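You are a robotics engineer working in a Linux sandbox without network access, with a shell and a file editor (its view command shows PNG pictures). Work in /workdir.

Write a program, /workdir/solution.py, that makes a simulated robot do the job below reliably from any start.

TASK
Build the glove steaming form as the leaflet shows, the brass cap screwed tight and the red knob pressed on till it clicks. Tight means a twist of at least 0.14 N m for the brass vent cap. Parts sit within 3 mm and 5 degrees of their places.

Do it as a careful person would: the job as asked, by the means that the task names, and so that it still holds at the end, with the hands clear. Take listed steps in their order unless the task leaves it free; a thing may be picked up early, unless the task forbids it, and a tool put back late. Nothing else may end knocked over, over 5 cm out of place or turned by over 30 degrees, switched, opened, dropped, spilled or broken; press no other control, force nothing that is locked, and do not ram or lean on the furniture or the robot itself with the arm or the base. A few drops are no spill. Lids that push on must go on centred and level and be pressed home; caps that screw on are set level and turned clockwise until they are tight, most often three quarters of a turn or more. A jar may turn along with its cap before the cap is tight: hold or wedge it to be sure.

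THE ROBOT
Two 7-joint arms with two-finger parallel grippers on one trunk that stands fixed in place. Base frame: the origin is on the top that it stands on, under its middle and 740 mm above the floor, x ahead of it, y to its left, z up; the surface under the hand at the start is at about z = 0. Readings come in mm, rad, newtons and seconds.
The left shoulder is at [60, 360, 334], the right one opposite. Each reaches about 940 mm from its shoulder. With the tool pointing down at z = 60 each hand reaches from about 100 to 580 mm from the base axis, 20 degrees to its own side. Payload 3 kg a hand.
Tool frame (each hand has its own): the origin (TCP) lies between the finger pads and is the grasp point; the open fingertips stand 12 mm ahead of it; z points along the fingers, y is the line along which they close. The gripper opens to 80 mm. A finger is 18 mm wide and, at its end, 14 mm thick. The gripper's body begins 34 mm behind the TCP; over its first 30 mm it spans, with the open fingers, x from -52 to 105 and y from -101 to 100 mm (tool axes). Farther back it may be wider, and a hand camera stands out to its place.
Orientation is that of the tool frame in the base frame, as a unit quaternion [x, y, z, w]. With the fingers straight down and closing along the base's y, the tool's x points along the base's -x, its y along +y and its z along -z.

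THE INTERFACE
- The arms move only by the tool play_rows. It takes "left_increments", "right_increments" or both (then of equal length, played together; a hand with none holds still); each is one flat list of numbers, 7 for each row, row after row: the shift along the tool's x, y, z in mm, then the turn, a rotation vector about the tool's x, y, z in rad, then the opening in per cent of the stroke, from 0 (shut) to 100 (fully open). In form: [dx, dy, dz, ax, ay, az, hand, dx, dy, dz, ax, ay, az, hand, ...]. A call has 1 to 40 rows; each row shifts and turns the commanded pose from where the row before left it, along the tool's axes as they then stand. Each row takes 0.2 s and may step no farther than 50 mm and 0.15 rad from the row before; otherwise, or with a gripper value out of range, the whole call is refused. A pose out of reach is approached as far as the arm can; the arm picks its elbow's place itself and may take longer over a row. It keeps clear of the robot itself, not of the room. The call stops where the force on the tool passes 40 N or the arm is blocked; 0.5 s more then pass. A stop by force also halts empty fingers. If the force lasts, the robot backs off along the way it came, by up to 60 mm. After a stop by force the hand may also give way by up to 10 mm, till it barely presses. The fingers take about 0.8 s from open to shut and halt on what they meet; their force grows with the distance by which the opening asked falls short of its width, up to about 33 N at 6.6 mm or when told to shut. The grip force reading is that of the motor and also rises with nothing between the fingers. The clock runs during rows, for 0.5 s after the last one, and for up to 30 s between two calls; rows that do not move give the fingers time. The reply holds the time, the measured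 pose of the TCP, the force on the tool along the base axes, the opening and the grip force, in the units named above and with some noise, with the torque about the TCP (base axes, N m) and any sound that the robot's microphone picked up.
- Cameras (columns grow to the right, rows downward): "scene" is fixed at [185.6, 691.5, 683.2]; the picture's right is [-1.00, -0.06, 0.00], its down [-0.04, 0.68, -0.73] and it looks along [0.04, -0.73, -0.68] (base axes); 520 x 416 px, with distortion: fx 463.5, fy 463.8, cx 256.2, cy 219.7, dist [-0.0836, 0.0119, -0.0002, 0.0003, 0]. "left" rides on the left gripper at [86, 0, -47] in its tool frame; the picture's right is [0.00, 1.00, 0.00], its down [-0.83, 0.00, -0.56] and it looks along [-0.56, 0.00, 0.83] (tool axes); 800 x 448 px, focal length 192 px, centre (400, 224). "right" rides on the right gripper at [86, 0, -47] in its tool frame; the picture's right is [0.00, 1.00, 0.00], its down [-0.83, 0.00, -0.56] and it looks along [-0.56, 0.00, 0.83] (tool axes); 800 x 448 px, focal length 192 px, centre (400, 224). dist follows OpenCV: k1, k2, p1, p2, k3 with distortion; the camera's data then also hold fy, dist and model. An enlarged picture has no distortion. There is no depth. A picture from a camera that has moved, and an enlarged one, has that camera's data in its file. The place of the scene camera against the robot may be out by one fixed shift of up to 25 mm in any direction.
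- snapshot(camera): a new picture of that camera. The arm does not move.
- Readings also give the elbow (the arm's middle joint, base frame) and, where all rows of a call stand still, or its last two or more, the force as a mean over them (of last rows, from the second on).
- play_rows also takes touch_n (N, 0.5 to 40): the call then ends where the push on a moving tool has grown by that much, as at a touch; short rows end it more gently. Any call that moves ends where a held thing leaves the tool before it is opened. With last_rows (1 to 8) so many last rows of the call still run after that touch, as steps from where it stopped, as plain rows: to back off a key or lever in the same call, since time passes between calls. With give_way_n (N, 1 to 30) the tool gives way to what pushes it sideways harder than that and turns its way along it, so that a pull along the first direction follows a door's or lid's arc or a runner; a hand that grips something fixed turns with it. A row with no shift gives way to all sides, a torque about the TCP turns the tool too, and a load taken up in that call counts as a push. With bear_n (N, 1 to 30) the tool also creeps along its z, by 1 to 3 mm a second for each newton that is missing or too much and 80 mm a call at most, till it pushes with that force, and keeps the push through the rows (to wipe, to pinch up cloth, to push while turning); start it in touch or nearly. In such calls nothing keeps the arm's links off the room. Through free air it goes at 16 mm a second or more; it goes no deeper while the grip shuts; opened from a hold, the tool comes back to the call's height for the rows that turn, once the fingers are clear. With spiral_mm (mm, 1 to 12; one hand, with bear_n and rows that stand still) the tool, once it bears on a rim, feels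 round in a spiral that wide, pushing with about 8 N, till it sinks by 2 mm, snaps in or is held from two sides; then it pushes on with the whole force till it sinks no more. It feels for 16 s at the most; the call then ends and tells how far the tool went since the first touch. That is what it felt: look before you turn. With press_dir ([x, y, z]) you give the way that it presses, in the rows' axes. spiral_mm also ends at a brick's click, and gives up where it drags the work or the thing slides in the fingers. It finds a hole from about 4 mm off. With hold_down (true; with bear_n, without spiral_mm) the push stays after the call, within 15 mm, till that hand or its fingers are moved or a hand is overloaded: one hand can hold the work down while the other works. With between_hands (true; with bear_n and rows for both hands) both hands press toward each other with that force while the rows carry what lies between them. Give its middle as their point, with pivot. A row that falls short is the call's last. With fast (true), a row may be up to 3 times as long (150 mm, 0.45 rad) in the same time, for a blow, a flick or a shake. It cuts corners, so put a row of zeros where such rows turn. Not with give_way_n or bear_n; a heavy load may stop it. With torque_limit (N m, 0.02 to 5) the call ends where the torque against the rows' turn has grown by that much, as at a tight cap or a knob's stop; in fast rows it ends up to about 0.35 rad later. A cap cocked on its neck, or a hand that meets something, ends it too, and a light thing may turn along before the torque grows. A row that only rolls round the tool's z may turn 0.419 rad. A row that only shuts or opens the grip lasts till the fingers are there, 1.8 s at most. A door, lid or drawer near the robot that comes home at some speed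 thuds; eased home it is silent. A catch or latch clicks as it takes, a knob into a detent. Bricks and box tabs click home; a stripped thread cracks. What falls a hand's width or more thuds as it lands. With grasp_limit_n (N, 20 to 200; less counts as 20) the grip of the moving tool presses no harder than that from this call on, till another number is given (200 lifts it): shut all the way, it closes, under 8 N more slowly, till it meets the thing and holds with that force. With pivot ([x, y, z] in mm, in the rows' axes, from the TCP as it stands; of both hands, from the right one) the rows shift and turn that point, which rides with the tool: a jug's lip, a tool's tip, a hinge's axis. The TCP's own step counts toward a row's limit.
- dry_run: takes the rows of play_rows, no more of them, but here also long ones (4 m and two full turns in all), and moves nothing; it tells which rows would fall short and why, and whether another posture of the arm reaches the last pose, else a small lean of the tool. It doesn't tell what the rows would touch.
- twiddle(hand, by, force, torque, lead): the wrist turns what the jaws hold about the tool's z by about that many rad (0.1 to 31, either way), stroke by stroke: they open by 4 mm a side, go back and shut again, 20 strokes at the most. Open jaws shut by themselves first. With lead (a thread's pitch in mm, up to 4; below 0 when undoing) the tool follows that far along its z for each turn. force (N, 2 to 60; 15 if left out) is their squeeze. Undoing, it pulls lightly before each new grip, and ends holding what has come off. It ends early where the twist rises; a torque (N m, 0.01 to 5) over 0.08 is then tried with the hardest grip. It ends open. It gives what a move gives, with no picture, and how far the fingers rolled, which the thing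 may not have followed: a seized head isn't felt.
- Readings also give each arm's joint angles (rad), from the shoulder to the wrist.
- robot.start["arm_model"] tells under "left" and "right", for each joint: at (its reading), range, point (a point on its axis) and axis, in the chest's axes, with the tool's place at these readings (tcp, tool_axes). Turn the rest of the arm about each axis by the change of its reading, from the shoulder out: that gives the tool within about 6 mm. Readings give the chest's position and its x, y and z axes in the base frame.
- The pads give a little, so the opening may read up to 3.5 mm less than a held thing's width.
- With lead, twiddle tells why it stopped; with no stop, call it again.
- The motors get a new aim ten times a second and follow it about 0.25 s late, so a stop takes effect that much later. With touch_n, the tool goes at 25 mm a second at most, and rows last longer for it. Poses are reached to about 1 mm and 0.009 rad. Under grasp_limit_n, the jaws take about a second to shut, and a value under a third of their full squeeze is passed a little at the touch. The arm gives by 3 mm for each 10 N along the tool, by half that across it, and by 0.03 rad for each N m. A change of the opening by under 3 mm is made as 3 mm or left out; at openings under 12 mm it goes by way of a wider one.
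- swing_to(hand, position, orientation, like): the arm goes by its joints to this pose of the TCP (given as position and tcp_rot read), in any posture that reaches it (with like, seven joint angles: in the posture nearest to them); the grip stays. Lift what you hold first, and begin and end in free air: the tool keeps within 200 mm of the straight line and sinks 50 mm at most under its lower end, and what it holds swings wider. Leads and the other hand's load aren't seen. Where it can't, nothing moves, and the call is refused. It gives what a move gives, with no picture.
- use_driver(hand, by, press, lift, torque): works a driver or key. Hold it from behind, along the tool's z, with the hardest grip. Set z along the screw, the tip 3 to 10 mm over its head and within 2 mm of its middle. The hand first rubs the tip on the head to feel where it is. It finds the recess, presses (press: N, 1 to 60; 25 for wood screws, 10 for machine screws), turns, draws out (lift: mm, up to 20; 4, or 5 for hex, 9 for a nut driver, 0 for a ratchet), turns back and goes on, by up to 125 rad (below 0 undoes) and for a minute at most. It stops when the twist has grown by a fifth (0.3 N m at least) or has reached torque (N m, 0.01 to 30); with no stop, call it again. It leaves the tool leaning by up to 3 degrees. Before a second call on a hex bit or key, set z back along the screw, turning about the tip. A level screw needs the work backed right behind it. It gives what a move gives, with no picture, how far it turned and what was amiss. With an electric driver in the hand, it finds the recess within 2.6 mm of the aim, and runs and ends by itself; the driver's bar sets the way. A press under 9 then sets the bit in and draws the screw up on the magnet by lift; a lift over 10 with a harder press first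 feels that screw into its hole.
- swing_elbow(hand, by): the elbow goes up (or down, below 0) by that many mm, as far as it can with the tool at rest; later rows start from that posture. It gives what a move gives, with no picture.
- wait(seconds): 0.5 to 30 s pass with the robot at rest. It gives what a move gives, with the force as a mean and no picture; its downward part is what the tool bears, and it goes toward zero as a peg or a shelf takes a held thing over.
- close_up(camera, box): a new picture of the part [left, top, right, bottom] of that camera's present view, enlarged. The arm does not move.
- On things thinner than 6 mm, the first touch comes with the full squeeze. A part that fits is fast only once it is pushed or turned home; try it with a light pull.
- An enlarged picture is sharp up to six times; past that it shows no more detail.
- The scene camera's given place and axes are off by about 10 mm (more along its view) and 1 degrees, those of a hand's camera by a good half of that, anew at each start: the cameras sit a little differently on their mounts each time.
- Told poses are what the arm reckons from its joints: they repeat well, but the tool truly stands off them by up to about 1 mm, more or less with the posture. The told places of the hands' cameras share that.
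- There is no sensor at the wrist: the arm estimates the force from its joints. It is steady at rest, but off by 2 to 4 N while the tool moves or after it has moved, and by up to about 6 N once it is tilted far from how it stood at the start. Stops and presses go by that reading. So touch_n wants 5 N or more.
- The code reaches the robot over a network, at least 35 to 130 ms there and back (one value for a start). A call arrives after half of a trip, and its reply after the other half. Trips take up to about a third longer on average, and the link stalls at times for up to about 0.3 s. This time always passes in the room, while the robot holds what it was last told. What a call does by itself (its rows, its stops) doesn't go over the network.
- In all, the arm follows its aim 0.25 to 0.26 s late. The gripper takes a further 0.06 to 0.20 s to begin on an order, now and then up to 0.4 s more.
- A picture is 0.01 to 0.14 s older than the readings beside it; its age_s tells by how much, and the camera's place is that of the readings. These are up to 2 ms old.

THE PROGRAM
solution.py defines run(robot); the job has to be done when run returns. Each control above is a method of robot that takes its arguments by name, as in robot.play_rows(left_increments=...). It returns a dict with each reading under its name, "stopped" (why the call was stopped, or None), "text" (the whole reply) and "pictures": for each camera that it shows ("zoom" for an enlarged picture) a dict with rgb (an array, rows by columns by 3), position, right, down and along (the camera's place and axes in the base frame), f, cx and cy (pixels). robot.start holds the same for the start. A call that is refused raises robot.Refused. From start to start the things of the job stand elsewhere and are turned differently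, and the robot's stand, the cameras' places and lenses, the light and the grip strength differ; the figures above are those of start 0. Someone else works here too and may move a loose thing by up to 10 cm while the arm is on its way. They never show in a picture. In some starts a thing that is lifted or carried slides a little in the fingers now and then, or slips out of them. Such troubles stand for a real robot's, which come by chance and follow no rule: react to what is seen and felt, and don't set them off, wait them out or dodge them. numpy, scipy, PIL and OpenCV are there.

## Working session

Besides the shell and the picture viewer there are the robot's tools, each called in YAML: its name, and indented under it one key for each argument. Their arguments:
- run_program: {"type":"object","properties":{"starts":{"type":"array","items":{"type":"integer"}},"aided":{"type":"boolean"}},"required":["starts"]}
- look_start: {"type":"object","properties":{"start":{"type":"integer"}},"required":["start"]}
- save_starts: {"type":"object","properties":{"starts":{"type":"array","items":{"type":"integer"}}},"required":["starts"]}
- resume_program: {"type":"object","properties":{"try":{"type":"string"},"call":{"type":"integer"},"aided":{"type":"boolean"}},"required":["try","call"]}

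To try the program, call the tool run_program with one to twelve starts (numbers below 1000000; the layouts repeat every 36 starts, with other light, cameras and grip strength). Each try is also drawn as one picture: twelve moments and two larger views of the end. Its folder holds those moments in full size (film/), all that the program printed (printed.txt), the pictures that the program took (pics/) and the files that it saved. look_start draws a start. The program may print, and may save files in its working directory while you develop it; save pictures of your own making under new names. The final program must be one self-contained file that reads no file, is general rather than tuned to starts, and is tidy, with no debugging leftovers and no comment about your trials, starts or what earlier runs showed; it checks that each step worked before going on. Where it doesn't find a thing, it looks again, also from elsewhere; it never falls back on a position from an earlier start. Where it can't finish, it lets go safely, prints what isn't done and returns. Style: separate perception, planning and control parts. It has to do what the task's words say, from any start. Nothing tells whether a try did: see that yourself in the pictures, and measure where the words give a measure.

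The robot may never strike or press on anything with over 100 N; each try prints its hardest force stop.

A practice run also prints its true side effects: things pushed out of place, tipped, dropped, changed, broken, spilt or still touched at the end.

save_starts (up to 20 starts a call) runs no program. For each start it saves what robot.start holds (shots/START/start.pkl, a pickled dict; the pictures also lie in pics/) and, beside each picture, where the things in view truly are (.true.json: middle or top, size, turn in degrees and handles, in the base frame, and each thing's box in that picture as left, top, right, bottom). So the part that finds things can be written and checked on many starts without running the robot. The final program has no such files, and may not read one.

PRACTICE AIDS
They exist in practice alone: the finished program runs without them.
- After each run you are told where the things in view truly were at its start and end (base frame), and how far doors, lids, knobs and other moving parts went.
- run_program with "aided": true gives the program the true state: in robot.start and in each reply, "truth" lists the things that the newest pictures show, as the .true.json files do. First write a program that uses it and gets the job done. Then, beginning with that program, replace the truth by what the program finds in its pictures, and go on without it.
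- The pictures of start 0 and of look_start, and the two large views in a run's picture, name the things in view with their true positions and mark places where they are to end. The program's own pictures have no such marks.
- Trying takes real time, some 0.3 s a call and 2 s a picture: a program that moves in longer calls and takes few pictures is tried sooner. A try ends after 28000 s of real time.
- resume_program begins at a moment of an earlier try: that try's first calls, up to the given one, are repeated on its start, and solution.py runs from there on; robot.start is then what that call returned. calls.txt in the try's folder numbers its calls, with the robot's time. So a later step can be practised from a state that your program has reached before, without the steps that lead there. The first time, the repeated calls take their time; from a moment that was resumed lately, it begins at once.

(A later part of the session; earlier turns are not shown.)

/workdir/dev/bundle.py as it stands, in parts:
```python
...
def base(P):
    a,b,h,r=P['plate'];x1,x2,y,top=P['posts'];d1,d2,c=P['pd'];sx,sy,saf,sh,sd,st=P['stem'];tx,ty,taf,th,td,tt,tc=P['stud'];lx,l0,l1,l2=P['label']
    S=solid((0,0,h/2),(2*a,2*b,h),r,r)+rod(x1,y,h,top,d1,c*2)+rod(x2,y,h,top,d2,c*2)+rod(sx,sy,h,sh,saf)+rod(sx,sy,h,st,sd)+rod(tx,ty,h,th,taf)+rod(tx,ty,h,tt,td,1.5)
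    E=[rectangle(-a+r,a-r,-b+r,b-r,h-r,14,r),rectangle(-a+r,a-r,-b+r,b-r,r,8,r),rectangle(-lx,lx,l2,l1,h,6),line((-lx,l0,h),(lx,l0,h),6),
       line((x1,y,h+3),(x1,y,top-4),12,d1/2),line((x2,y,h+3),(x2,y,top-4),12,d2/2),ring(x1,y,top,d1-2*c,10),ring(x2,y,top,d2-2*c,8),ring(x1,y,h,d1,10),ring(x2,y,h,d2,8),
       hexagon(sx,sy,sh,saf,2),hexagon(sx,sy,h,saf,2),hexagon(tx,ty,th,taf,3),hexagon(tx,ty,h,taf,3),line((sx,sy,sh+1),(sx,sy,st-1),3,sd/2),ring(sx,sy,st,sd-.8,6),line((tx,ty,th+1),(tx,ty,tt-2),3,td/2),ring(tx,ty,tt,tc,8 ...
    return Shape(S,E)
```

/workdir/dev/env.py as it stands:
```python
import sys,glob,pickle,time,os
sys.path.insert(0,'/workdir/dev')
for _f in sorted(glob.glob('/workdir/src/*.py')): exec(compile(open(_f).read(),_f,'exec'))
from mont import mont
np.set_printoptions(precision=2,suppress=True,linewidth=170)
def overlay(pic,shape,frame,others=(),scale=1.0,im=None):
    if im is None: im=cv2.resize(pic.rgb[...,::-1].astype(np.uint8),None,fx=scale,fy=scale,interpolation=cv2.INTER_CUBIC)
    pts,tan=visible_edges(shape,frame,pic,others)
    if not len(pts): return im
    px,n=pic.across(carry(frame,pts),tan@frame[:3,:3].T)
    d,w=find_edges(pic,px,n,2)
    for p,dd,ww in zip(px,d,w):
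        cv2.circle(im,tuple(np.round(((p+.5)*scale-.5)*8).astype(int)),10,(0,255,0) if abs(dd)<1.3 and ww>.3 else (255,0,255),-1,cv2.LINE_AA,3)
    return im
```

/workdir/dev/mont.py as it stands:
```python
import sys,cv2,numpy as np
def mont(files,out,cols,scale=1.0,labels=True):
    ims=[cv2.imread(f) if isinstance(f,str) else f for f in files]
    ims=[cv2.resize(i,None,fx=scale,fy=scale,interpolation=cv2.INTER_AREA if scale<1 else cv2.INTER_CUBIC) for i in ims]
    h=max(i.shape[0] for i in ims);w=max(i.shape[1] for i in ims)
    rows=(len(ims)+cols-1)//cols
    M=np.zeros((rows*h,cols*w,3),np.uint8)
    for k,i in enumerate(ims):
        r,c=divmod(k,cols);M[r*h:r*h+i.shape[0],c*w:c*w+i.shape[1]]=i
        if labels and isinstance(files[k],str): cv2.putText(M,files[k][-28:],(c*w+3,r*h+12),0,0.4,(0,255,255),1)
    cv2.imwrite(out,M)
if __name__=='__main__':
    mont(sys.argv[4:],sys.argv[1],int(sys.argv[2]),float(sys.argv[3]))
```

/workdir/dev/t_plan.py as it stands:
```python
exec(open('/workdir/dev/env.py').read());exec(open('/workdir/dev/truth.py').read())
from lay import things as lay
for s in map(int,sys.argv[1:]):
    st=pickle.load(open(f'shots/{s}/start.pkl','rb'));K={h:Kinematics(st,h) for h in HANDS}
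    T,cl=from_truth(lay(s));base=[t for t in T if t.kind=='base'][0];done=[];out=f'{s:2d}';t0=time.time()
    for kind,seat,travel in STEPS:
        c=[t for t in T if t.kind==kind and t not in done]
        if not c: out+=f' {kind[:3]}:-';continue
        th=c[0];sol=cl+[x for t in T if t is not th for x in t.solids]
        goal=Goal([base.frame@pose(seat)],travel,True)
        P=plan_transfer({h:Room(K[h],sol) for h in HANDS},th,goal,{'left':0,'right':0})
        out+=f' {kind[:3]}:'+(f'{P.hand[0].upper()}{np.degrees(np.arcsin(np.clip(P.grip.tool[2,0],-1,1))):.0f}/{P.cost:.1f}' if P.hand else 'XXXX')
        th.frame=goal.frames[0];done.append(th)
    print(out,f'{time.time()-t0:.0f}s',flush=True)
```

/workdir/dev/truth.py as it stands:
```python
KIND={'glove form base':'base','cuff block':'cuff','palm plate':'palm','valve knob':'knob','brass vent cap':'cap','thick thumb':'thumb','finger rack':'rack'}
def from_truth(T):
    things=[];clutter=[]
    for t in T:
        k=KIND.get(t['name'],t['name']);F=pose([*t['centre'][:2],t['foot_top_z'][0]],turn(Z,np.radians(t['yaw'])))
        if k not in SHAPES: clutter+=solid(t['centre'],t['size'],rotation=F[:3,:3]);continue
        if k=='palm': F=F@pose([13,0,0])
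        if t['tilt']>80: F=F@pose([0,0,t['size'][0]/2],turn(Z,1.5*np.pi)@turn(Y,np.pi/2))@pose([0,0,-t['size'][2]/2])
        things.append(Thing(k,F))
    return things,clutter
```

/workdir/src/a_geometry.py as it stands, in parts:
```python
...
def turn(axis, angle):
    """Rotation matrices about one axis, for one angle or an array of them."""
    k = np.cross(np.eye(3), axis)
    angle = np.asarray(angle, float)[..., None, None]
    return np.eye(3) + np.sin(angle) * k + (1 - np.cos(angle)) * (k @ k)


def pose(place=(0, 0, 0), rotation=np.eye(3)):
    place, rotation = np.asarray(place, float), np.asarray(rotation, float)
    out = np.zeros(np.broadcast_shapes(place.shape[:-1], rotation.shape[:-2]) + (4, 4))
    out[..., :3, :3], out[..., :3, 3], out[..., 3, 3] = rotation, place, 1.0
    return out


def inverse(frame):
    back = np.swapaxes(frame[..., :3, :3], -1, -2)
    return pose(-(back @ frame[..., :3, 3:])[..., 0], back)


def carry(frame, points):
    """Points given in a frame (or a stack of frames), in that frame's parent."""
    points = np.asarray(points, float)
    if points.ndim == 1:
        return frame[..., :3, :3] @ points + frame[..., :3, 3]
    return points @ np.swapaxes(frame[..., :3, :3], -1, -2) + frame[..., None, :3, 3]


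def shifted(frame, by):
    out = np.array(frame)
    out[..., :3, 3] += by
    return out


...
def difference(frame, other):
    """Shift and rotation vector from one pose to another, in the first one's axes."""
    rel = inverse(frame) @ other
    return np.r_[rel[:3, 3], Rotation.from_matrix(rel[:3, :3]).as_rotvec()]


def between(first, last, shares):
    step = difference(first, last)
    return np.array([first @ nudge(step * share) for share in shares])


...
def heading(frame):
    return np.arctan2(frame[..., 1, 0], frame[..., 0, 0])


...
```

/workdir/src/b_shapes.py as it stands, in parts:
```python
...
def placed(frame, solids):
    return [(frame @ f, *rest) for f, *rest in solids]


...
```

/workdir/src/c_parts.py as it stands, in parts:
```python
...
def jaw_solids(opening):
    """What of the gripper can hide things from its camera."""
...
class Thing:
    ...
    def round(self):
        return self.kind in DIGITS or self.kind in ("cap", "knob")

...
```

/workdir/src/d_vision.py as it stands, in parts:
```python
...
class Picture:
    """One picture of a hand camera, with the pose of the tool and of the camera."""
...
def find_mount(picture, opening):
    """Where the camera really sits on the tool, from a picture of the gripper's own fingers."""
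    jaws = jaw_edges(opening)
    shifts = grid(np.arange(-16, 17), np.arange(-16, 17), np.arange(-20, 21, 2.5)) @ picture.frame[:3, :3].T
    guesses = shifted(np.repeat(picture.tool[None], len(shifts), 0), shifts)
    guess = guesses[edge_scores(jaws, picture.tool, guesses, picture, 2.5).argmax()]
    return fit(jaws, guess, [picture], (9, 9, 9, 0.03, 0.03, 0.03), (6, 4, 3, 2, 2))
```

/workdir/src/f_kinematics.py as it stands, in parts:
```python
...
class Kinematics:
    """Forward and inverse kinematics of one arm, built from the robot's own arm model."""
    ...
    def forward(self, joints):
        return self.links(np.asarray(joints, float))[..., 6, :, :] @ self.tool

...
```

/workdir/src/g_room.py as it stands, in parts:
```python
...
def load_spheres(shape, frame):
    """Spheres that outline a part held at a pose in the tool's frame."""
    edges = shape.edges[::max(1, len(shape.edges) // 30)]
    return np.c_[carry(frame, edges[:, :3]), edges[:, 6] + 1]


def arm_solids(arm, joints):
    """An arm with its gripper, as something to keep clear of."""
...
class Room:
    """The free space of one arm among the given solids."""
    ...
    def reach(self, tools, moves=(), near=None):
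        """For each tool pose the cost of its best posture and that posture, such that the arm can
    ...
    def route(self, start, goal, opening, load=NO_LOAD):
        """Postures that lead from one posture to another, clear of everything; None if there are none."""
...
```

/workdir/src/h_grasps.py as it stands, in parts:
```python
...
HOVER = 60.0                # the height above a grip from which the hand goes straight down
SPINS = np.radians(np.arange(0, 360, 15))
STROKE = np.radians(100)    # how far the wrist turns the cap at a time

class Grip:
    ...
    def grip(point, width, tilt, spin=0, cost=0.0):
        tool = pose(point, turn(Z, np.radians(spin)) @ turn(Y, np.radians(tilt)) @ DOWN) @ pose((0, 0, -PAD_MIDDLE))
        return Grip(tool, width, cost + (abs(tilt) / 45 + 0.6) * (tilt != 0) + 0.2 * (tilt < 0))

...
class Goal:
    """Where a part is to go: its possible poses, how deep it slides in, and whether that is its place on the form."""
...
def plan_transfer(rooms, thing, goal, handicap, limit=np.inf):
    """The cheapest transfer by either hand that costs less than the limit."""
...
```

```bash
cd /workdir; cat > src/i_control.py <<'E'


# =============================================================================
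# Control: one arm
# =============================================================================


class Trouble(Exception):
    """A step that did not work."""


class Hand:
    """The readings, moves and camera of one arm."""

    def __init__(self, robot, name):
        self.robot, self.name, self.mount = robot, name, MOUNT
        self.arm = Kinematics(robot.start, name)
        self._note(robot.start)
        self.order = min(100.0, self.width / 0.8)       # the opening last asked for, in per cent

    def _note(self, reply):
        self.reply = reply
        self.tool = pose(reply[self.name + "_position"], Rotation.from_quat(reply[self.name + "_tcp_rot"]).as_matrix())
        self.joints = np.array(reply[self.name + "_joint angles"])
        self.width = reply[self.name + "_grip_width"]
        self.force = np.array(reply[self.name + "_force"])
        return reply

    @property
    def stopped(self):
        return self.reply.get("stopped")

    def _flat(self, steps):
        return {self.name + "_increments": [float(value) for step in steps for value in (*step, self.order)]}

    def play(self, steps, **options):
        return self._note(self.robot.play_rows(**self._flat(steps), **options))

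    def _steps(self, targets, pace):
        steps, here = [], self.tool
        for target in targets:
            whole = difference(here, target)
            count = int(max(np.linalg.norm(whole[:3]) / pace, np.linalg.norm(whole[3:]) / 0.12)) + 1
            for there in between(here, target, np.arange(1, count + 1) / count):
                steps.append(difference(here, there))
                here = there
        return steps

    def move(self, *targets, pace=30.0, **options):
        """Go along straight lines through the tool poses, by so many mm a row; False if the move was stopped."""
        steps = self._steps(targets, pace)
        for first in range(0, len(steps), 40):
            if self.play(steps[first:first + 40], **options)["stopped"]:
                return False
        return True

    def rise(self, height, **options):
        return self.move(shifted(self.tool, (0, 0, height)), **options)

    def can_reach(self, *targets):
        return "short" not in self.robot.dry_run(**self._flat(self._steps(targets, 20.0)))["text"]

    def open_to(self, width, **options):
        self.order = float(np.clip(width / 0.8, 0, 100))
        self.play([np.zeros(6)], **options)

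    def swing(self, joints):
        tool = self.arm.forward(joints)
        self._note(self.robot.swing_to(hand=self.name, position=tool[:3, 3].tolist(), like=joints.tolist(),
                                       orientation=Rotation.from_matrix(tool[:3, :3]).as_quat().tolist()))

    def wait(self, seconds=0.5):
        self._note(self.robot.wait(seconds=seconds))

    def picture(self, left, top, zoom):
        width, height = WIDTH / zoom, HEIGHT / zoom
        left, top = float(np.clip(left, 0, WIDTH - width)), float(np.clip(top, 0, HEIGHT - height))
        reply = self._note(self.robot.close_up(camera=self.name, box=[left, top, left + width, top + height]))
        return Picture(reply["pictures"]["zoom"], self.tool[:3, 3], self.mount)

    def look(self, points, border=8.0):
        """The most enlarged picture that shows these points, with so many mm around them."""
        local = carry(inverse(self.tool @ self.mount), np.atleast_2d(points))
        depth = np.maximum(local[:, 2:], 30.0)
        pixels, around = local[:, :2] / depth * FOCAL + (WIDTH / 2, HEIGHT / 2), border * FOCAL / depth
        low, high = np.maximum((pixels - around).min(0), 0), np.minimum((pixels + around).max(0), (WIDTH, HEIGHT))
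        zoom = np.clip(((WIDTH, HEIGHT) / np.maximum(high - low, 1)).min(), 1.0, 6.0)
        return self.picture(*((low + high - np.array((WIDTH, HEIGHT)) / zoom) / 2), zoom)

    def calibrate(self):
        """Find the camera's true place on the tool; False if the fingers did not show clearly."""
        self.mount = MOUNT
        picture = self.picture(210, 235, 2.1)
        found = find_mount(picture, self.width)
        self.mount = inverse(found.frame) @ picture.frame
        return found.share > 0.75
E
sed -i 's/^STROKE = np.radians(100) /STROKE = np.radians(60) /' src/h_grasps.py
cat > dev/xp.py <<'E'
exec(open('/workdir/dev/env.py').read());exec(open('/workdir/dev/truth.py').read())
DEG=[1,1,1,57.3,57.3,57.3]
def say(h,tag):
    o=h.reply;L=[l for l in o['text'].split('\n') if l.strip() and not l.startswith(('left_','right_','chest','time','truth'))]
    print(f"[{tag}] t={o['time']:.1f} p={h.tool[:3,3]} F={o[h.name+'_force']} M={o[h.name+'_torque']} w={h.width} g={o[h.name+'_grip_force']} q7={h.joints[6]:.2f}",' | '.join(L)[:420])
class XP:
    def __init__(s,robot):
        s.r=robot;s.H={h:Hand(robot,h) for h in HANDS};s.T,s.cl=from_truth(robot.start['truth']);s.base=[t for t in s.T if t.kind=='base'][0];s.done=[];s.n=0;s.at=None
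        for h in s.H.values(): h.rise(max(0,400-h.tool[2,3]));print('cal',h.calibrate(),difference(MOUNT,h.mount)*DEG)
    def sol(s,*wo): return s.cl+[x for t in s.T if t not in wo for x in t.solids]
    def other(s,h): return s.H['left' if h.name=='right' else 'right']
    def room(s,h,*wo): o=s.other(h);return Room(h.arm,s.sol(*wo)+arm_solids(o.arm,o.joints))
    def travel(s,h,q,load=NO_LOAD,*wo):
        t=time.time();way=s.room(h,*wo).route(h.joints,q,h.width,load);t=time.time()-t;t1=h.reply['time']
        for w in way: h.swing(w)
        print(f'  travel {len(way)} plan {t:.1f}s sim {h.reply["time"]-t1:.1f}s dq',np.abs(h.joints-q).max().round(2),difference(h.arm.forward(q),h.tool)*DEG,h.stopped)
    def park(s,h):
        k=h.arm.side;c,q=s.room(h).reach(pose([[200,k*700,420]],turn(Z,k*1.1)@DOWN))
        if np.abs(q[0]-h.joints).max()>.2: s.travel(h,q[0])
    def see(s,h,sh,F,spread,wo,tag,others=(),pts=None):
        p=h.look(carry(F,sh.edges[:,:3]) if pts is None else pts,14);oth=placed(h.tool,jaw_solids(h.width))+list(others)+s.sol(*wo)
        f=fit(sh,F,[p],spread,others=oth);s.n+=1
        print('  see',tag,difference(F,f.frame)*DEG,f'{f.share:.2f} {f.count}')
        cv2.imwrite(f'o{s.n:02d}_{tag.split()[0]}.png',overlay(p,sh,f.frame,oth));return f.frame
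    def pick(s,i,force=40):
        kind,seat,travel=STEPS[i];th=[t for t in s.T if t.kind==kind and t not in s.done][0]
        goal=Goal([s.base.frame@pose(seat)],travel,True)
        P=plan_transfer({h:Room(s.H[h].arm,s.sol(th)) for h in HANDS},th,goal,{h:0 if h==s.at else .7 for h in HANDS});s.at=P.hand
        print('==',kind,P.hand,P.cost,np.degrees(np.arcsin(np.clip(P.grip.tool[2,0],-1,1))));h=s.H[P.hand];s.park(s.other(h))
        h.open_to(80);s.travel(h,P.pick.joints)
        sp=(3,3,.3,1e-5,1e-5,.03) if th.upright else (.3,3,3,.03,1e-5,1e-5)
        F=s.see(h,th.shape,th.frame,sp,[th],kind);G=F@inverse(th.frame)@P.pick.tool;th.frame=F
        h.open_to(P.grip.opening);h.move(shifted(G,[0,0,HOVER-5]),G,pace=20);print('  err',difference(G,h.tool)*DEG,h.stopped)
        h.open_to(0,grasp_limit_n=force);say(h,'grip');rel=P.grip.tool;rel=inverse(rel)
        h.rise(HOVER,pace=20);say(h,'lift')
        rel=inverse(h.tool)@s.see(h,th.shape,h.tool@rel,(2,2,2,.02,.02,1e-5 if th.round else .02),[th],'held')
        s.travel(h,P.place.joints,load_spheres(th.shape,rel),th)
        rel=inverse(h.tool)@s.see(h,th.shape,h.tool@rel,(2,2,2,.02,.02,1e-5 if th.round else .02),[th],'held')
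        form=s.base.shape
        for t in s.done: form=form+t.shape.at(inverse(s.base.frame)@t.frame)
        B=s.see(h,form,s.base.frame,(3,3,.5,.002,.002,.03),[th,s.base]+s.done,'base',placed(h.tool@rel,th.shape.solids),carry(s.base.frame,np.array(seat)+[[-40,-40,0],[40,40,0],[40,-40,0],[-40,40,0],[0,0,travel+20]]))
        s.th,s.h,s.rel,s.seat,s.tr=th,h,rel,B@inverse(s.base.frame)@P.place.part,travel
        s.G=s.seat@inverse(rel);th.frame=goal.frames[0];s.done.append(th)
        h.move(shifted(s.G,[0,0,travel+4]),pace=15);print('  err',difference(shifted(s.G,[0,0,travel+4]),h.tool)*DEG)
        h.move(shifted(s.G,[0,0,travel+3]),pace=15);print('  err',difference(shifted(s.G,[0,0,travel+3]),h.tool)*DEG)
        return h
    def note(s,tag): say(s.h,tag);print('      off seat',difference(s.seat,s.h.tool@s.rel)*DEG)
    def release(s):
        h=s.h;h.open_to(min(80,h.width+12));h.rise(s.tr+35);h.open_to(80)
        s.see(h,s.th.shape,s.seat,(1,1,4,.02,.02,1e-5 if s.th.round else .02),[s.th],'seated')
E
cat > solution.py <<'E'
exec(open('/workdir/dev/xp.py').read())
def run(robot):
    x=XP(robot);Z6=[np.zeros(6)]
    h=x.pick(0);h.move(shifted(x.G,[0,0,-3]),pace=2,touch_n=6);x.note('touch')
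    for i in range(3):
        h._note(robot.twiddle(hand=h.name,by=9,force=20,torque=0.22,lead=1.5));x.note('twiddle')
        if 'twist' in h.reply['text'] or h.stopped: break
    x.release()
    for i in range(1,9):
        h=x.pick(i);h.move(shifted(x.G,[0,0,-3]),pace=4,touch_n=7);x.note('touch')
        h.play(Z6*8,bear_n=15,**({} if h.tool[2,2]<-.99 else dict(press_dir=(-h.tool[2,:3]).tolist())));x.note('bear15')
        if i==1: h.play(Z6*8,bear_n=28,**({} if h.tool[2,2]<-.99 else dict(press_dir=(-h.tool[2,:3]).tolist())));x.note('bear28')
        x.release()
    h.rise(40)
E
```

```text
(no output)
```

run_program:
  starts: [2]
  aided: true

```text
start 2: the program crashed; ended at 2 s after 2 calls; force stops 0; side effects: none; picture: runs/012_start2/film.png
truly, at the start (base frame, mm): glove form base middle [347.0, 234.0, 49.0], turned 85.0 degrees; cuff block middle [341.0, -9.0, 23.0], turned -116.0 degrees; palm plate middle [135.0, 65.0, 41.0], turned 7.0 degrees; medium finger middle [360.0, -340.0, 46.0], turned -89.0 degrees; long finger middle [356.0, -160.0, 53.0], turned -89.0 degrees; medium finger middle [358.0, -250.0, 46.0], turned -89.0 degrees; short finger middle [411.0, -91.0, 31.0], turned 45.0 degrees; thick thumb middle [258.0, -157.0, 11.0], turned 45.0 degrees; valve knob middle [262.0, -256.0, 9.0], turned 103.0 degrees; brass vent cap middle [502.0, -70.0, 8.0], turned 139.0 degrees; leaflet middle [576.0, 361.0, 133.0], turned -96.0 degrees; banded glove pair middle [590.0, -329.0, 30.0], turned -86.0 degrees; finger rack middle [358.0, -250.0, 11.0], turned -89.0 degrees; banded glove pair middle [591.0, -331.0, 10.0], turned -84.0 degrees; banded glove pair middle [582.0, -486.0, 30.0], turned -91.0 degrees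; banded glove pair middle [577.0, -479.0, 10.0], turned -97.0 degrees
truly, at the end (base frame, mm): glove form base middle [347.0, 234.0, 49.0], turned 85.0 degrees; cuff block middle [341.0, -9.0, 23.0], turned -116.0 degrees; palm plate middle [135.0, 65.0, 41.0], turned 7.0 degrees; medium finger middle [360.0, -340.0, 46.0], turned -89.0 degrees; long finger middle [356.0, -160.0, 53.0], turned -89.0 degrees; medium finger middle [358.0, -250.0, 46.0], turned -89.0 degrees; short finger middle [411.0, -91.0, 31.0], turned 45.0 degrees; thick thumb middle [258.0, -157.0, 11.0], turned 45.0 degrees; valve knob middle [262.0, -256.0, 9.0], turned 103.0 degrees; brass vent cap middle [502.0, -70.0, 8.0], turned 139.0 degrees; banded glove pair middle [590.0, -329.0, 30.0], turned -86.0 degrees; finger rack middle [358.0, -250.0, 11.0], turned -89.0 degrees; leaflet middle [576.0, 361.0, 133.0], turned -96.0 degrees; banded glove pair middle [591.0, -331.0, 10.0], turned -84.0 degrees; banded glove pair middle [582.0, -486.0, 30.0], turned -91.0 degrees; banded glove pair middle [577.0, -479.0, 10.0], turned -97.0 degrees
Traceback (most recent call last):
  File "solution.py", line 3, in run
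    x=XP(robot);Z6=[np.zeros(6)]
  File "<string>", line 9, in __init__
  File "/workdir/src/i_control.py", line 93, in calibrate
    picture = self.picture(210, 235, 2.1)
  File "/workdir/src/i_control.py", line 78, in picture
    reply = self._note(self.robot.close_up(camera=self.name, box=[left, top, left + width, top + height]))
  File "/workdir/src/i_control.py", line 23, in _note
    self.tool = pose(reply[self.name + "_position"], Rotation.from_quat(reply[self.name + "_tcp_rot"]).as_matrix())
                     ~~~~~^^^^^^^^^^^^^^^^^^^^^^^^^
KeyError: 'left_position'
```

```bash
cd /workdir; sed -i 's/reply = self._note(self.robot.close_up(camera=self.name, box=\[left, top, left + width, top + height\]))/reply = self.robot.close_up(camera=self.name, box=[left, top, left + width, top + height])/' src/i_control.py
```

```text
(no output)
```

run_program:
  starts: [2]
  aided: true

```text
start 2: the program crashed; ended at 62 s after 35 calls; force stops 0; side effects: none; picture: runs/013_start2/film.png
truly, at the start (base frame, mm): glove form base middle [347.0, 234.0, 49.0], turned 85.0 degrees; cuff block middle [341.0, -9.0, 23.0], turned -116.0 degrees; palm plate middle [135.0, 65.0, 41.0], turned 7.0 degrees; medium finger middle [360.0, -340.0, 46.0], turned -89.0 degrees; long finger middle [356.0, -160.0, 53.0], turned -89.0 degrees; medium finger middle [358.0, -250.0, 46.0], turned -89.0 degrees; short finger middle [411.0, -91.0, 31.0], turned 45.0 degrees; thick thumb middle [258.0, -157.0, 11.0], turned 45.0 degrees; valve knob middle [262.0, -256.0, 9.0], turned 103.0 degrees; brass vent cap middle [502.0, -70.0, 8.0], turned 139.0 degrees; leaflet middle [576.0, 361.0, 133.0], turned -96.0 degrees; banded glove pair middle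 [590.0, -329.0, 30.0], turned -86.0 degrees; finger rack middle [358.0, -250.0, 11.0], turned -89.0 degrees; banded glove pair middle [591.0, -331.0, 10.0], turned -84.0 degrees; banded glove pair middle [582.0, -486.0, 30.0], turned -91.0 degrees; banded glove pair middle [577.0, -479.0, 10.0], turned -97.0 degrees
truly, at the end (base frame, mm): glove form base middle [346.0, 235.0, 49.0], turned 85.0 degrees; cuff block middle [341.0, -9.0, 23.0], turned -116.0 degrees; palm plate middle [135.0, 65.0, 41.0], turned 7.0 degrees; short finger middle [411.0, -91.0, 31.0], turned 45.0 degrees; thick thumb middle [258.0, -157.0, 11.0], turned 45.0 degrees; brass vent cap middle [392.0, 299.0, 42.0], turned 90.0 degrees; finger rack middle [358.0, -250.0, 11.0], turned -89.0 degrees; banded glove pair middle [590.0, -329.0, 30.0], turned -86.0 degrees; banded glove pair middle [591.0, -331.0, 10.0], turned -84.0 degrees; banded glove pair middle [582.0, -486.0, 30.0], turned -91.0 degrees; banded glove pair middle [577.0, -479.0, 10.0], turned -97.0 degrees
l's z of: [5.411, -1.745]
[lift] t=18.5 p=[501.9 -70.9  75. ] F=[-0.1, -0.9, -1.2] M=[0.19, -0.07, 0.03] w=27.3 g=39.3 q7=-2.61 right joints allow a turn about the tool's z of: [5.411, -1.745]
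  see held [ 0.68 -0.2   0.08 -0.26 -1.08 -0.  ] 0.93 28
  travel 3 plan 0.3s sim 5.1s dq 0.05 [ 0.35  0.22 -0.2   0.2   0.16  0.04] None
  see held [-0.23 -0.01  0.13  0.17  0.69  0.  ] 0.93 28
  see base [-0.05 -0.03  0.65 -0.04  0.07  0.4 ] 0.88 113
  err [-0.67 -0.03  0.5   0.04  0.16 -0.14]
  err [ 0.15  0.36 -0.09 -0.28 -0.5  -0.14]
[touch] t=27.4 p=[392.8 298.9  49. ] F=[1.5, -0.3, 0.5] M=[-0.04, 0.19, 0.16] w=27.3 g=39.7 q7=-2.48 right joints allow a turn about the tool's z of: [4.887, -1.396] | stopped in row 6 (right hand): the force on the tool changed by as much as was asked; the commanded pose now lies on the row's line, as far along as the tool got
      off seat [-0.23 -0.25  4.1   0.05  0.02  0.14]
[twiddle] t=41.3 p=[392.2 298.8  47.8] F=[-0.2, 0.1, 0.1] M=[0.08, -0.07, 0.14] w=43.3 g=0.0 q7=-1.15 fingers rolled: 1.117 | strokes: 3 | stopped: the twist at the wrist rose to the torque asked for
      off seat [ -0.02  -0.75   2.9   -0.14  -0.77 -82.54]
  see seated [-0.   -0.47 -0.19 -0.22 -0.46 -0.  ] 0.53 25
== knob left 2.156331611801298 0.0
  travel 3 plan 0.3s sim 7.8s dq 0.01 [ 0.4  -0.13  0.3  -0.04  0.16 -0.1 ] None
Traceback (most recent call last):
  File "solution.py", line 10, in run
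    h=x.pick(i);h.move(shifted(x.G,[0,0,-3]),pace=4,touch_n=7);x.note('touch')
  File "<string>", line 30, in pick
  File "<string>", line 15, in travel
  File "/workdir/src/i_control.py", line 69, in swing
    self._note(self.robot.swing_to(hand=self.name, position=tool[:3, 3].tolist(), like=joints.tolist(),
               ~~~~~~~~~~~~~~~~~~~^^^^^^^^^^^^^^^^^^^^^^^^^^^^^^^^^^^^^^^^^^^^^^^^^^^^^^^^^^^^^^^^^^^^^
Refused: it found no way there; nothing moved
```

```bash
cd /workdir/runs/013_start2; cut -c1-330 printed.txt | head -14; cat calls.txt | cut -c1-170 | sed -n 14,32p; ls . film; python3 ../../dev/mont.py ../../dev/m.png 2 0.8 o02_held.png o03_held.png o04_base.png o05_seated.png
```

```text
cal True [-5.45  3.05 20.69 -0.18  1.03 -0.17]
cal True [ 2.2  -1.82  1.71  0.21 -0.04  0.05]
== cap right 1.588480605980344 0.0
  travel 2 plan 0.0s sim 6.7s dq 0.01 [ 0.09 -0.05  0.1   0.2   0.12 -0.16] None
  travel 1 plan 0.0s sim 4.6s dq 0.03 [ 0.1  -0.1   0.4   0.23 -0.11 -0.01] None
  see cap [ 0.06  0.22 -0.21  0.    0.    0.  ] 0.82 41
  err [ 0.07  0.38 -0.11 -0.34 -0.24  0.1 ] None
[grip] t=17.4 p=[502.  -70.8  14.5] F=[0.5, -0.1, 0.1] M=[0.11, -0.07, 0.05] w=27.3 g=40.1 q7=-2.59 right joints allow a turn about the tool's z of: [5.411, -1.745]
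[lift] t=18.5 p=[501.9 -70.9  75. ] F=[-0.1, -0.9, -1.2] M=[0.19, -0.07, 0.03] w=27.3 g=39.3 q7=-2.61 right joints allow a turn about the tool's z of: [5.411, -1.745]
  see held [ 0.68 -0.2   0.08 -0.26 -1.08 -0.  ] 0.93 28
  travel 3 plan 0.3s sim 5.1s dq 0.05 [ 0.35  0.22 -0.2   0.2   0.16  0.04] None
  see held [-0.23 -0.01  0.13  0.17  0.69  0.  ] 0.93 28
  see base [-0.05 -0.03  0.65 -0.04  0.07  0.4 ] 0.88 113
  err [-0.67 -0.03  0.5   0.04  0.16 -0.14]
14 18.6 s close_up
15 19.9 s swing_to
16 22.4 s swing_to
17 23.6 s swing_to
18 23.6 s close_up
19 23.7 s close_up
20 25.0 s play_rows
21 25.7 s play_rows
22 27.4 s play_rows
23 41.3 s twiddle
24 42.2 s play_rows
25 43.2 s play_rows
26 44.3 s play_rows
27 44.4 s close_up
28 47.1 s swing_to
29 49.6 s swing_to
30 52.1 s swing_to
31 53.6 s play_rows
32 57.2 s swing_to
.:
calls.txt
film
film.png
o01_cap.png
o02_held.png
o03_held.png
o04_base.png
o05_seated.png
pics
printed.txt
solution.py

film:
00_0s.png
01_6s.png
02_14s.png
03_14s.png
04_20s.png
05_25s.png
06_41s.png
07_47s.png
08_52s.png
09_52s.png
10_57s.png
11_62s.png
```

View /workdir/dev/m.png

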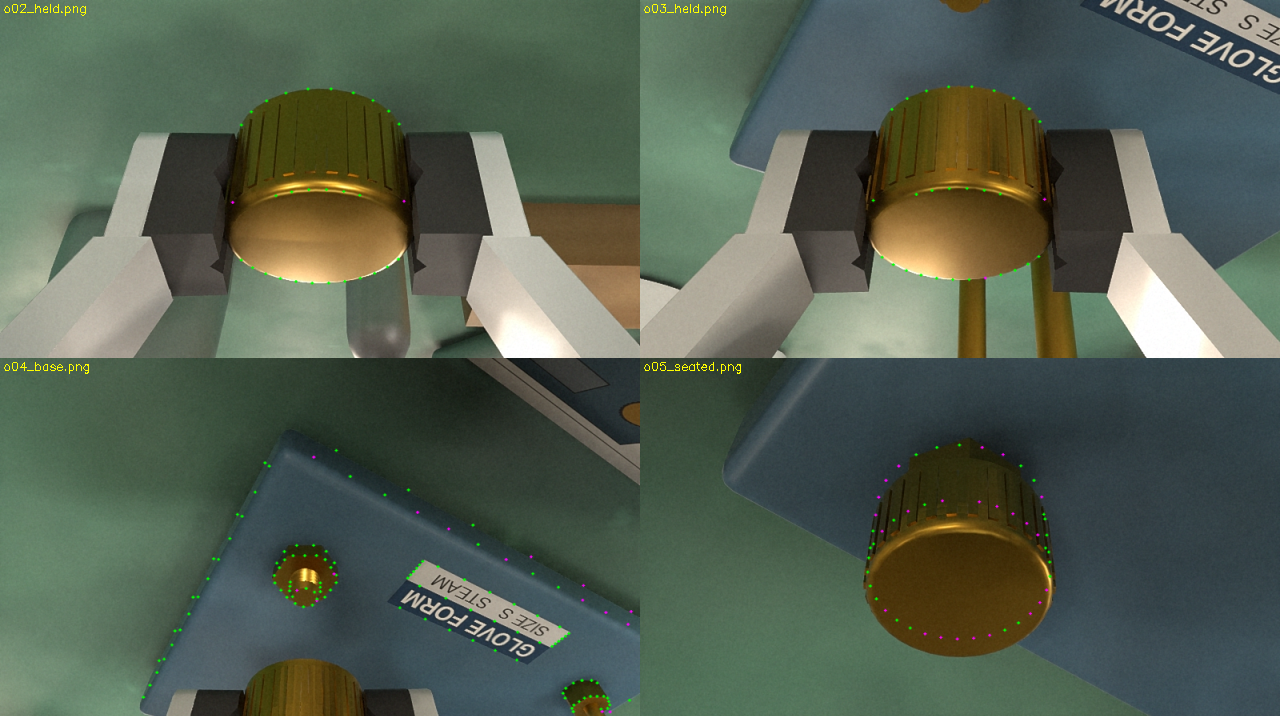

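```bash
cd /workdir; cat >> dev/xp.py <<'E'
def resumed(robot,name,start):
    st=pickle.load(open(f'/workdir/shots/{start}/start.pkl','rb'))
    class R:
        def __getattr__(s,k): return getattr(robot,k)
    r=R();r.start={**st,**robot.start};return Hand(r,name)
def brief(h,tag=''):
    o=h.reply;L=[l for l in o['text'].split('\n') if l.strip() and not l.startswith(('left','right','chest','time','truth'))]
    print(f"{tag} t={o['time']:.1f} p={h.tool[:3,3]} yaw={np.degrees(heading(h.tool)):.0f} F={o[h.name+'_force']} M={o[h.name+'_torque']} w={h.width}",' | '.join(L)[:200])
E
cat > solution.py <<'E'
exec(open('/workdir/dev/xp.py').read())
def run(robot):
    h=resumed(robot,'right',2);h.order=0;Z6=np.zeros(6)
    h.play([Z6]*5,bear_n=6);brief(h,'bear')
    for k in range(5):
        for i in range(4):
            h.play([np.r_[0,0,0,0,0,.13]]*2+[Z6]*2,bear_n=5,torque_limit=.3);brief(h,'turn')
            if h.stopped: break
        if h.stopped: break
        h.open_to(38);brief(h,'open');h.play([np.r_[0,0,0,0,0,-.26]]*4);h.open_to(0);brief(h,'shut')
    h.open_to(40);brief(h,'open');h.rise(40);h.look([392,299,40],25)
E
```

```text
(no output)
```

resume_program:
  try: "013_start2"
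  call: 22
  aided: true

```text
start 2: the program ran to its end; ended at 78 s after 39 calls; force stops 0; side effects: none; picture: runs/014_start2/film.png
truly, at the start (base frame, mm): glove form base middle [347.0, 234.0, 49.0], turned 85.0 degrees; cuff block middle [341.0, -9.0, 23.0], turned -116.0 degrees; palm plate middle [135.0, 65.0, 41.0], turned 7.0 degrees; medium finger middle [360.0, -340.0, 46.0], turned -89.0 degrees; long finger middle [356.0, -160.0, 53.0], turned -89.0 degrees; medium finger middle [358.0, -250.0, 46.0], turned -89.0 degrees; short finger middle [411.0, -91.0, 31.0], turned 45.0 degrees; thick thumb middle [258.0, -157.0, 11.0], turned 45.0 degrees; valve knob middle [262.0, -256.0, 9.0], turned 103.0 degrees; brass vent cap middle [502.0, -70.0, 8.0], turned 139.0 degrees; leaflet middle [576.0, 361.0, 133.0], turned -96.0 degrees; banded glove pair middle [590.0, -329.0, 30.0], turned -86.0 degrees; finger rack middle [358.0, -250.0, 11.0], turned -89.0 degrees; banded glove pair middle [591.0, -331.0, 10.0], turned -84.0 degrees; banded glove pair middle [582.0, -486.0, 30.0], turned -91.0 degrees; banded glove pair middle [577.0, -479.0, 10.0], turned -97.0 degrees
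truly, at the end (base frame, mm): glove form base middle [347.0, 234.0, 49.0], turned 85.0 degrees; cuff block middle [341.0, -9.0, 23.0], turned -116.0 degrees; palm plate middle [135.0, 65.0, 41.0], turned 7.0 degrees; medium finger middle [360.0, -340.0, 46.0], turned -89.0 degrees; long finger middle [356.0, -160.0, 53.0], turned -89.0 degrees; medium finger middle [358.0, -250.0, 46.0], turned -89.0 degrees; short finger middle [411.0, -91.0, 31.0], turned 45.0 degrees; thick thumb middle [258.0, -157.0, 11.0], turned 45.0 degrees; valve knob middle [262.0, -256.0, 9.0], turned 103.0 degrees; brass vent cap middle [392.0, 299.0, 41.0], turned -136.0 degrees; leaflet middle [576.0, 361.0, 133.0], turned -96.0 degrees
.4, -4.3, 3.6] M=[-0.01, 0.14, -0.05] w=27.3 
open t=35.7 p=[392.5 298.4  48.8] yaw=-34 F=[0.2, -0.9, 0.3] M=[0.07, -0.02, -0.05] w=38.4 
shut t=38.2 p=[392.4 299.   47.8] yaw=25 F=[-0.2, -0.3, -0.3] M=[0.09, -0.05, 0.09] w=27.2 
turn t=40.0 p=[392.5 298.9  47.8] yaw=10 F=[-2.0, -4.4, 4.5] M=[0.07, 0.03, 0.1] w=27.2 
turn t=41.3 p=[392.5 298.8  47.7] yaw=-5 F=[-2.1, -4.0, 4.4] M=[0.15, -0.08, -0.07] w=27.2 
turn t=42.7 p=[392.4 298.7  47.6] yaw=-19 F=[-2.5, -4.5, 5.5] M=[0.15, -0.08, 0.0] w=27.2 
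turn t=44.0 p=[392.4 298.7  47.6] yaw=-34 F=[-2.0, -8.1, 5.1] M=[0.26, -0.04, 0.08] w=27.2 
open t=45.4 p=[392.4 298.6  47.5] yaw=-34 F=[0.3, -1.5, -0.5] M=[0.2, -0.04, 0.06] w=38.1 
shut t=48.1 p=[392.9 298.9  45.7] yaw=25 F=[0.6, 0.5, -0.2] M=[0.15, 0.07, 0.03] w=26.9 
turn t=49.5 p=[393.  298.8  45.6] yaw=11 F=[-0.6, -4.5, 4.6] M=[0.13, 0.02, 0.02] w=26.7 
turn t=50.9 p=[393.  298.6  45.5] yaw=-5 F=[-1.8, -3.9, 6.0] M=[-0.08, 0.07, 0.07] w=26.7 
turn t=52.2 p=[393.  298.4  45.4] yaw=-20 F=[-1.9, -7.2, 5.7] M=[0.1, 0.11, 0.06] w=26.7 
turn t=54.0 p=[392.9 298.2  45.3] yaw=-35 F=[-1.4, -4.8, 5.6] M=[0.0, 0.07, 0.21] w=26.7 
open t=55.3 p=[392.9 298.2  45.3] yaw=-35 F=[0.3, 0.2, 0.7] M=[0.12, 0.04, 0.16] w=37.8 
shut t=57.8 p=[393.4 299.3  43.9] yaw=26 F=[1.8, -0.1, -0.8] M=[0.07, 0.0, -0.14] w=27.4 
turn t=59.5 p=[393.5 299.   43.8] yaw=10 F=[1.2, -1.9, 5.4] M=[0.11, -0.04, 0.06] w=27.4 
turn t=60.9 p=[393.5 298.6  43.7] yaw=-5 F=[-0.2, -5.7, 6.5] M=[-0.01, 0.13, -0.02] w=27.4 
turn t=62.2 p=[393.4 298.3  43.7] yaw=-20 F=[0.5, -2.5, 5.0] M=[-0.25, 0.01, 0.15] w=27.4 
turn t=63.6 p=[393.3 298.   43.4] yaw=-34 F=[-2.2, -8.1, 5.7] M=[0.21, -0.02, 0.05] w=27.4 
open t=65.0 p=[393.2 297.9  43.3] yaw=-34 F=[0.3, -1.4, -1.6] M=[0.2, -0.03, 0.04] w=38.4 
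shut t=67.2 p=[393.1 299.2  41.1] yaw=25 F=[1.4, 0.1, -0.4] M=[-0.09, 0.0, -0.05] w=27.9 
turn t=68.6 p=[393.2 299.   41. ] yaw=10 F=[-2.4, -3.3, 5.6] M=[-0.09, -0.09, 0.08] w=27.9 
turn t=70.0 p=[393.1 298.8  40.9] yaw=-4 F=[-2.0, -6.2, 4.6] M=[-0.04, 0.03, 0.15] w=27.9 
turn t=71.3 p=[393.  298.6  40.8] yaw=-19 F=[-3.1, -6.4, 4.8] M=[-0.04, -0.25, 0.07] w=27.9 
turn t=72.6 p=[392.9 298.4  40.8] yaw=-34 F=[-1.7, -7.5, 5.6] M=[0.11, -0.07, 0.05] w=27.9 
open t=74.0 p=[392.8 298.3  40.7] yaw=-34 F=[-0.2, -1.2, 0.1] M=[0.11, -0.08, 0.02] w=37.8 
shut t=76.3 p=[393.1 299.   39.5] yaw=25 F=[-0.5, 0.7, -0.1] M=[0.2, -0.1, 0.14] w=28.0 
open t=77.2 p=[393.2 298.9  39.4] yaw=25 F=[-0.5, -0.5, -0.1] M=[0.2, -0.09, 0.12] w=40.0
```

```bash
cd /workdir; cat > solution.py <<'E'
exec(open('/workdir/dev/xp.py').read())
def run(robot):
    h=resumed(robot,'right',2);Z6=np.zeros(6)
    h.rise(90)
    M=[]
    for i in range(6): h.wait(1);M.append(h.reply['right_torque'])
    print('wait',np.array(M).T)
    M=[]
    for i in range(6): h.play([Z6]*3);M.append(h.reply['right_torque'])
    print('rows',np.array(M).T)
    C=h.tool.copy();h.move(C);
    T=h.tool.copy()
    for d in ([0,0,-20],[0,0,-1],[0,0,-1],[0,0,0],[.5,0,0],[.5,0,0],[-.5,0,0],[-.5,0,0],[0,.5,0],[0,.5,0],[0,-.5,0],[0,-.5,0],[0,0,22],[0,0,0]):
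        N=shifted(T,d);h.play([difference(T,N)/2]*2);T=N;print(d,difference(T,h.tool)*DEG)
    h.open_to(28);brief(h)
    for by in (.3,1,2.5):
        h._note(robot.twiddle(hand='right',by=by,force=20));brief(h,f'tw{by}');print(h.joints)
    print(h.reply['text'])
E
```

```text
(no output)
```

resume_program:
  try: "013_start2"
  call: 25
  aided: true

```text
start 2: the program ran to its end; ended at 83 s after 32 calls; force stops 0; side effects: none; picture: runs/015_start2/film.png
truly, at the start (base frame, mm): glove form base middle [347.0, 234.0, 49.0], turned 85.0 degrees; cuff block middle [341.0, -9.0, 23.0], turned -116.0 degrees; palm plate middle [135.0, 65.0, 41.0], turned 7.0 degrees; medium finger middle [360.0, -340.0, 46.0], turned -89.0 degrees; long finger middle [356.0, -160.0, 53.0], turned -89.0 degrees; medium finger middle [358.0, -250.0, 46.0], turned -89.0 degrees; short finger middle [411.0, -91.0, 31.0], turned 45.0 degrees; thick thumb middle [258.0, -157.0, 11.0], turned 45.0 degrees; valve knob middle [262.0, -256.0, 9.0], turned 103.0 degrees; brass vent cap middle [502.0, -70.0, 8.0], turned 139.0 degrees; leaflet middle [576.0, 361.0, 133.0], turned -96.0 degrees; banded glove pair middle [590.0, -329.0, 30.0], turned -86.0 degrees; finger rack middle [358.0, -250.0, 11.0], turned -89.0 degrees; banded glove pair middle [591.0, -331.0, 10.0], turned -84.0 degrees; banded glove pair middle [582.0, -486.0, 30.0], turned -91.0 degrees; banded glove pair middle [577.0, -479.0, 10.0], turned -97.0 degrees
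truly, at the end (base frame, mm): glove form base middle [346.0, 235.0, 49.0], turned 85.0 degrees; cuff block middle [341.0, -9.0, 23.0], turned -116.0 degrees; palm plate middle [135.0, 65.0, 41.0], turned 7.0 degrees; short finger middle [411.0, -91.0, 31.0], turned 45.0 degrees; brass vent cap middle [392.0, 299.0, 42.0], turned 90.0 degrees; leaflet middle [576.0, 361.0, 133.0], turned -96.0 degrees
.13  0.13  0.12  0.13]
 [-0.22 -0.22 -0.22 -0.22 -0.22 -0.22]
 [ 0.02  0.02  0.02  0.02  0.02  0.02]]
rows [[ 0.13  0.12  0.12  0.13  0.13  0.13]
 [-0.22 -0.22 -0.21 -0.22 -0.22 -0.23]
 [ 0.02  0.02  0.02  0.02  0.02  0.02]]
[0, 0, -20] [ 0.39  0.14 -0.7  -0.1   0.05  0.  ]
[0, 0, -1] [ 0.47 -0.17 -0.8   0.    0.    0.  ]
[0, 0, -1] [ 0.41 -0.08 -0.7   0.    0.    0.  ]
[0, 0, 0] [ 0.41 -0.08 -0.8   0.    0.    0.  ]
[0.5, 0, 0] [ 0.14  0.34 -0.8   0.    0.    0.  ]
[0.5, 0, 0] [ 0.25 -0.19 -0.7   0.    0.    0.  ]
[-0.5, 0, 0] [ 0.52 -0.61 -0.81  0.    0.    0.  ]
[-0.5, 0, 0] [ 0.28 -0.06 -0.5   0.    0.    0.  ]
[0, 0.5, 0] [-0.06 -0.27 -0.6   0.    0.    0.  ]
[0, 0.5, 0] [ 0.41 -0.09 -0.5   0.    0.    0.  ]
[0, -0.5, 0] [-0.06 -0.27 -0.5   0.    0.    0.  ]
[0, -0.5, 0] [ 0.52 -0.25 -0.8   0.    0.    0.  ]
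[0, 0, 22] [ 0.55 -0.11 -0.7   0.    0.    0.  ]
[0, 0, 0] [ 0.64 -0.06 -0.5   0.    0.    0.  ]
 t=75.6 p=[392.2 298.6 181.5] yaw=-57 F=[-0.3, 0.2, 0.6] M=[0.15, -0.17, 0.02] w=28.3 
tw0.3 t=78.8 p=[392.2 298.6 181.5] yaw=-57 F=[-0.2, 0.2, 0.6] M=[0.16, -0.15, 0.02] w=0.0 fingers rolled: 0.0 | strokes: 0 | stopped: the jaws are shut, and hold nothing
[ 1.25  0.77 -0.2   1.33  0.17  1.07 -1.13]
tw1 t=80.9 p=[392.2 298.6 181.5] yaw=-57 F=[-0.2, 0.2, 0.6] M=[0.17, -0.15, 0.02] w=0.0 fingers rolled: 0.0 | strokes: 0 | stopped: the jaws are shut, and hold nothing
[ 1.25  0.77 -0.2   1.33  0.17  1.07 -1.13]
tw2.5 t=82.9 p=[392.2 298.6 181.5] yaw=-57 F=[-0.3, 0.1, 0.6] M=[0.17, -0.16, 0.02] w=0.0 fingers rolled: 0.0 | strokes: 0 | stopped: the jaws are shut, and hold nothing
[ 1.25  0.77 -0.2   1.33  0.17  1.07 -1.13]
time: 82.9
left_position: [200.8, 699.7, 419.9]
left_tcp_rot: [-0.523, 0.852, 0.0, -0.001]
left_force: [0.3, -0.4, -2.0]
left_mean force: [0.44, -0.38, -2.06]
left_torque: [0.0, 0.09, -0.15]
left_grip_width: 79.9
left_grip_force: 0.1
left_joint angles: [-1.176, -0.606, -0.002, 2.423, 0.0, 1.326, -0.077]
left_elbow: [16.7, 256.0, 641.0]
right_position: [392.2, 298.6, 181.5]
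right_tcp_rot: [0.878, -0.478, -0.003, 0.003]
right_force: [-0.3, 0.1, 0.6]
right_mean force: [-0.26, 0.16, 0.61]
right_torque: [0.17, -0.16, 0.02]
right_grip_width: 0.0
right_grip_force: 13.4
right_joint angles: [1.25, 0.766, -0.204, 1.332, 0.169, 1.068, -1.127]
right_elbow: [162.8, -101.9, 506.1]
chest position: [-0.1, 0.1, 334.2]
chest axes: [[1.0, 0.0, 0.0], [0.0, 1.0, 0.0], [0.0, 0.0, 1.0]]
fingers rolled: 0.0
strokes: 0
stopped: the jaws are shut, and hold nothing
```

```bash
cd /workdir; cut -c1-200 $(ls -d runs/* | tail -1)/printed.txt | head -34
```

```text
wait [[ 0.13  0.14  0.13  0.13  0.12  0.13]
 [-0.22 -0.22 -0.22 -0.22 -0.22 -0.22]
 [ 0.02  0.02  0.02  0.02  0.02  0.02]]
rows [[ 0.13  0.12  0.12  0.13  0.13  0.13]
 [-0.22 -0.22 -0.21 -0.22 -0.22 -0.23]
 [ 0.02  0.02  0.02  0.02  0.02  0.02]]
[0, 0, -20] [ 0.39  0.14 -0.7  -0.1   0.05  0.  ]
[0, 0, -1] [ 0.47 -0.17 -0.8   0.    0.    0.  ]
[0, 0, -1] [ 0.41 -0.08 -0.7   0.    0.    0.  ]
[0, 0, 0] [ 0.41 -0.08 -0.8   0.    0.    0.  ]
[0.5, 0, 0] [ 0.14  0.34 -0.8   0.    0.    0.  ]
[0.5, 0, 0] [ 0.25 -0.19 -0.7   0.    0.    0.  ]
[-0.5, 0, 0] [ 0.52 -0.61 -0.81  0.    0.    0.  ]
[-0.5, 0, 0] [ 0.28 -0.06 -0.5   0.    0.    0.  ]
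[0, 0.5, 0] [-0.06 -0.27 -0.6   0.    0.    0.  ]
[0, 0.5, 0] [ 0.41 -0.09 -0.5   0.    0.    0.  ]
[0, -0.5, 0] [-0.06 -0.27 -0.5   0.    0.    0.  ]
[0, -0.5, 0] [ 0.52 -0.25 -0.8   0.    0.    0.  ]
[0, 0, 22] [ 0.55 -0.11 -0.7   0.    0.    0.  ]
[0, 0, 0] [ 0.64 -0.06 -0.5   0.    0.    0.  ]
 t=75.6 p=[392.2 298.6 181.5] yaw=-57 F=[-0.3, 0.2, 0.6] M=[0.15, -0.17, 0.02] w=28.3 
tw0.3 t=78.8 p=[392.2 298.6 181.5] yaw=-57 F=[-0.2, 0.2, 0.6] M=[0.16, -0.15, 0.02] w=0.0 fingers rolled: 0.0 | strokes: 0 | stopped: the jaws are shut, and hold nothing
[ 1.25  0.77 -0.2   1.33  0.17  1.07 -1.13]
tw1 t=80.9 p=[392.2 298.6 181.5] yaw=-57 F=[-0.2, 0.2, 0.6] M=[0.17, -0.15, 0.02] w=0.0 fingers rolled: 0.0 | strokes: 0 | stopped: the jaws are shut, and hold nothing
[ 1.25  0.77 -0.2   1.33  0.17  1.07 -1.13]
tw2.5 t=82.9 p=[392.2 298.6 181.5] yaw=-57 F=[-0.3, 0.1, 0.6] M=[0.17, -0.16, 0.02] w=0.0 fingers rolled: 0.0 | strokes: 0 | stopped: the jaws are shut, and hold nothing
[ 1.25  0.77 -0.2   1.33  0.17  1.07 -1.13]
time: 82.9
left_position: [200.8, 699.7, 419.9]
left_tcp_rot: [-0.523, 0.852, 0.0, -0.001]
left_force: [0.3, -0.4, -2.0]
left_mean force: [0.44, -0.38, -2.06]
left_torque: [0.0, 0.09, -0.15]
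left_grip_width: 79.9
```

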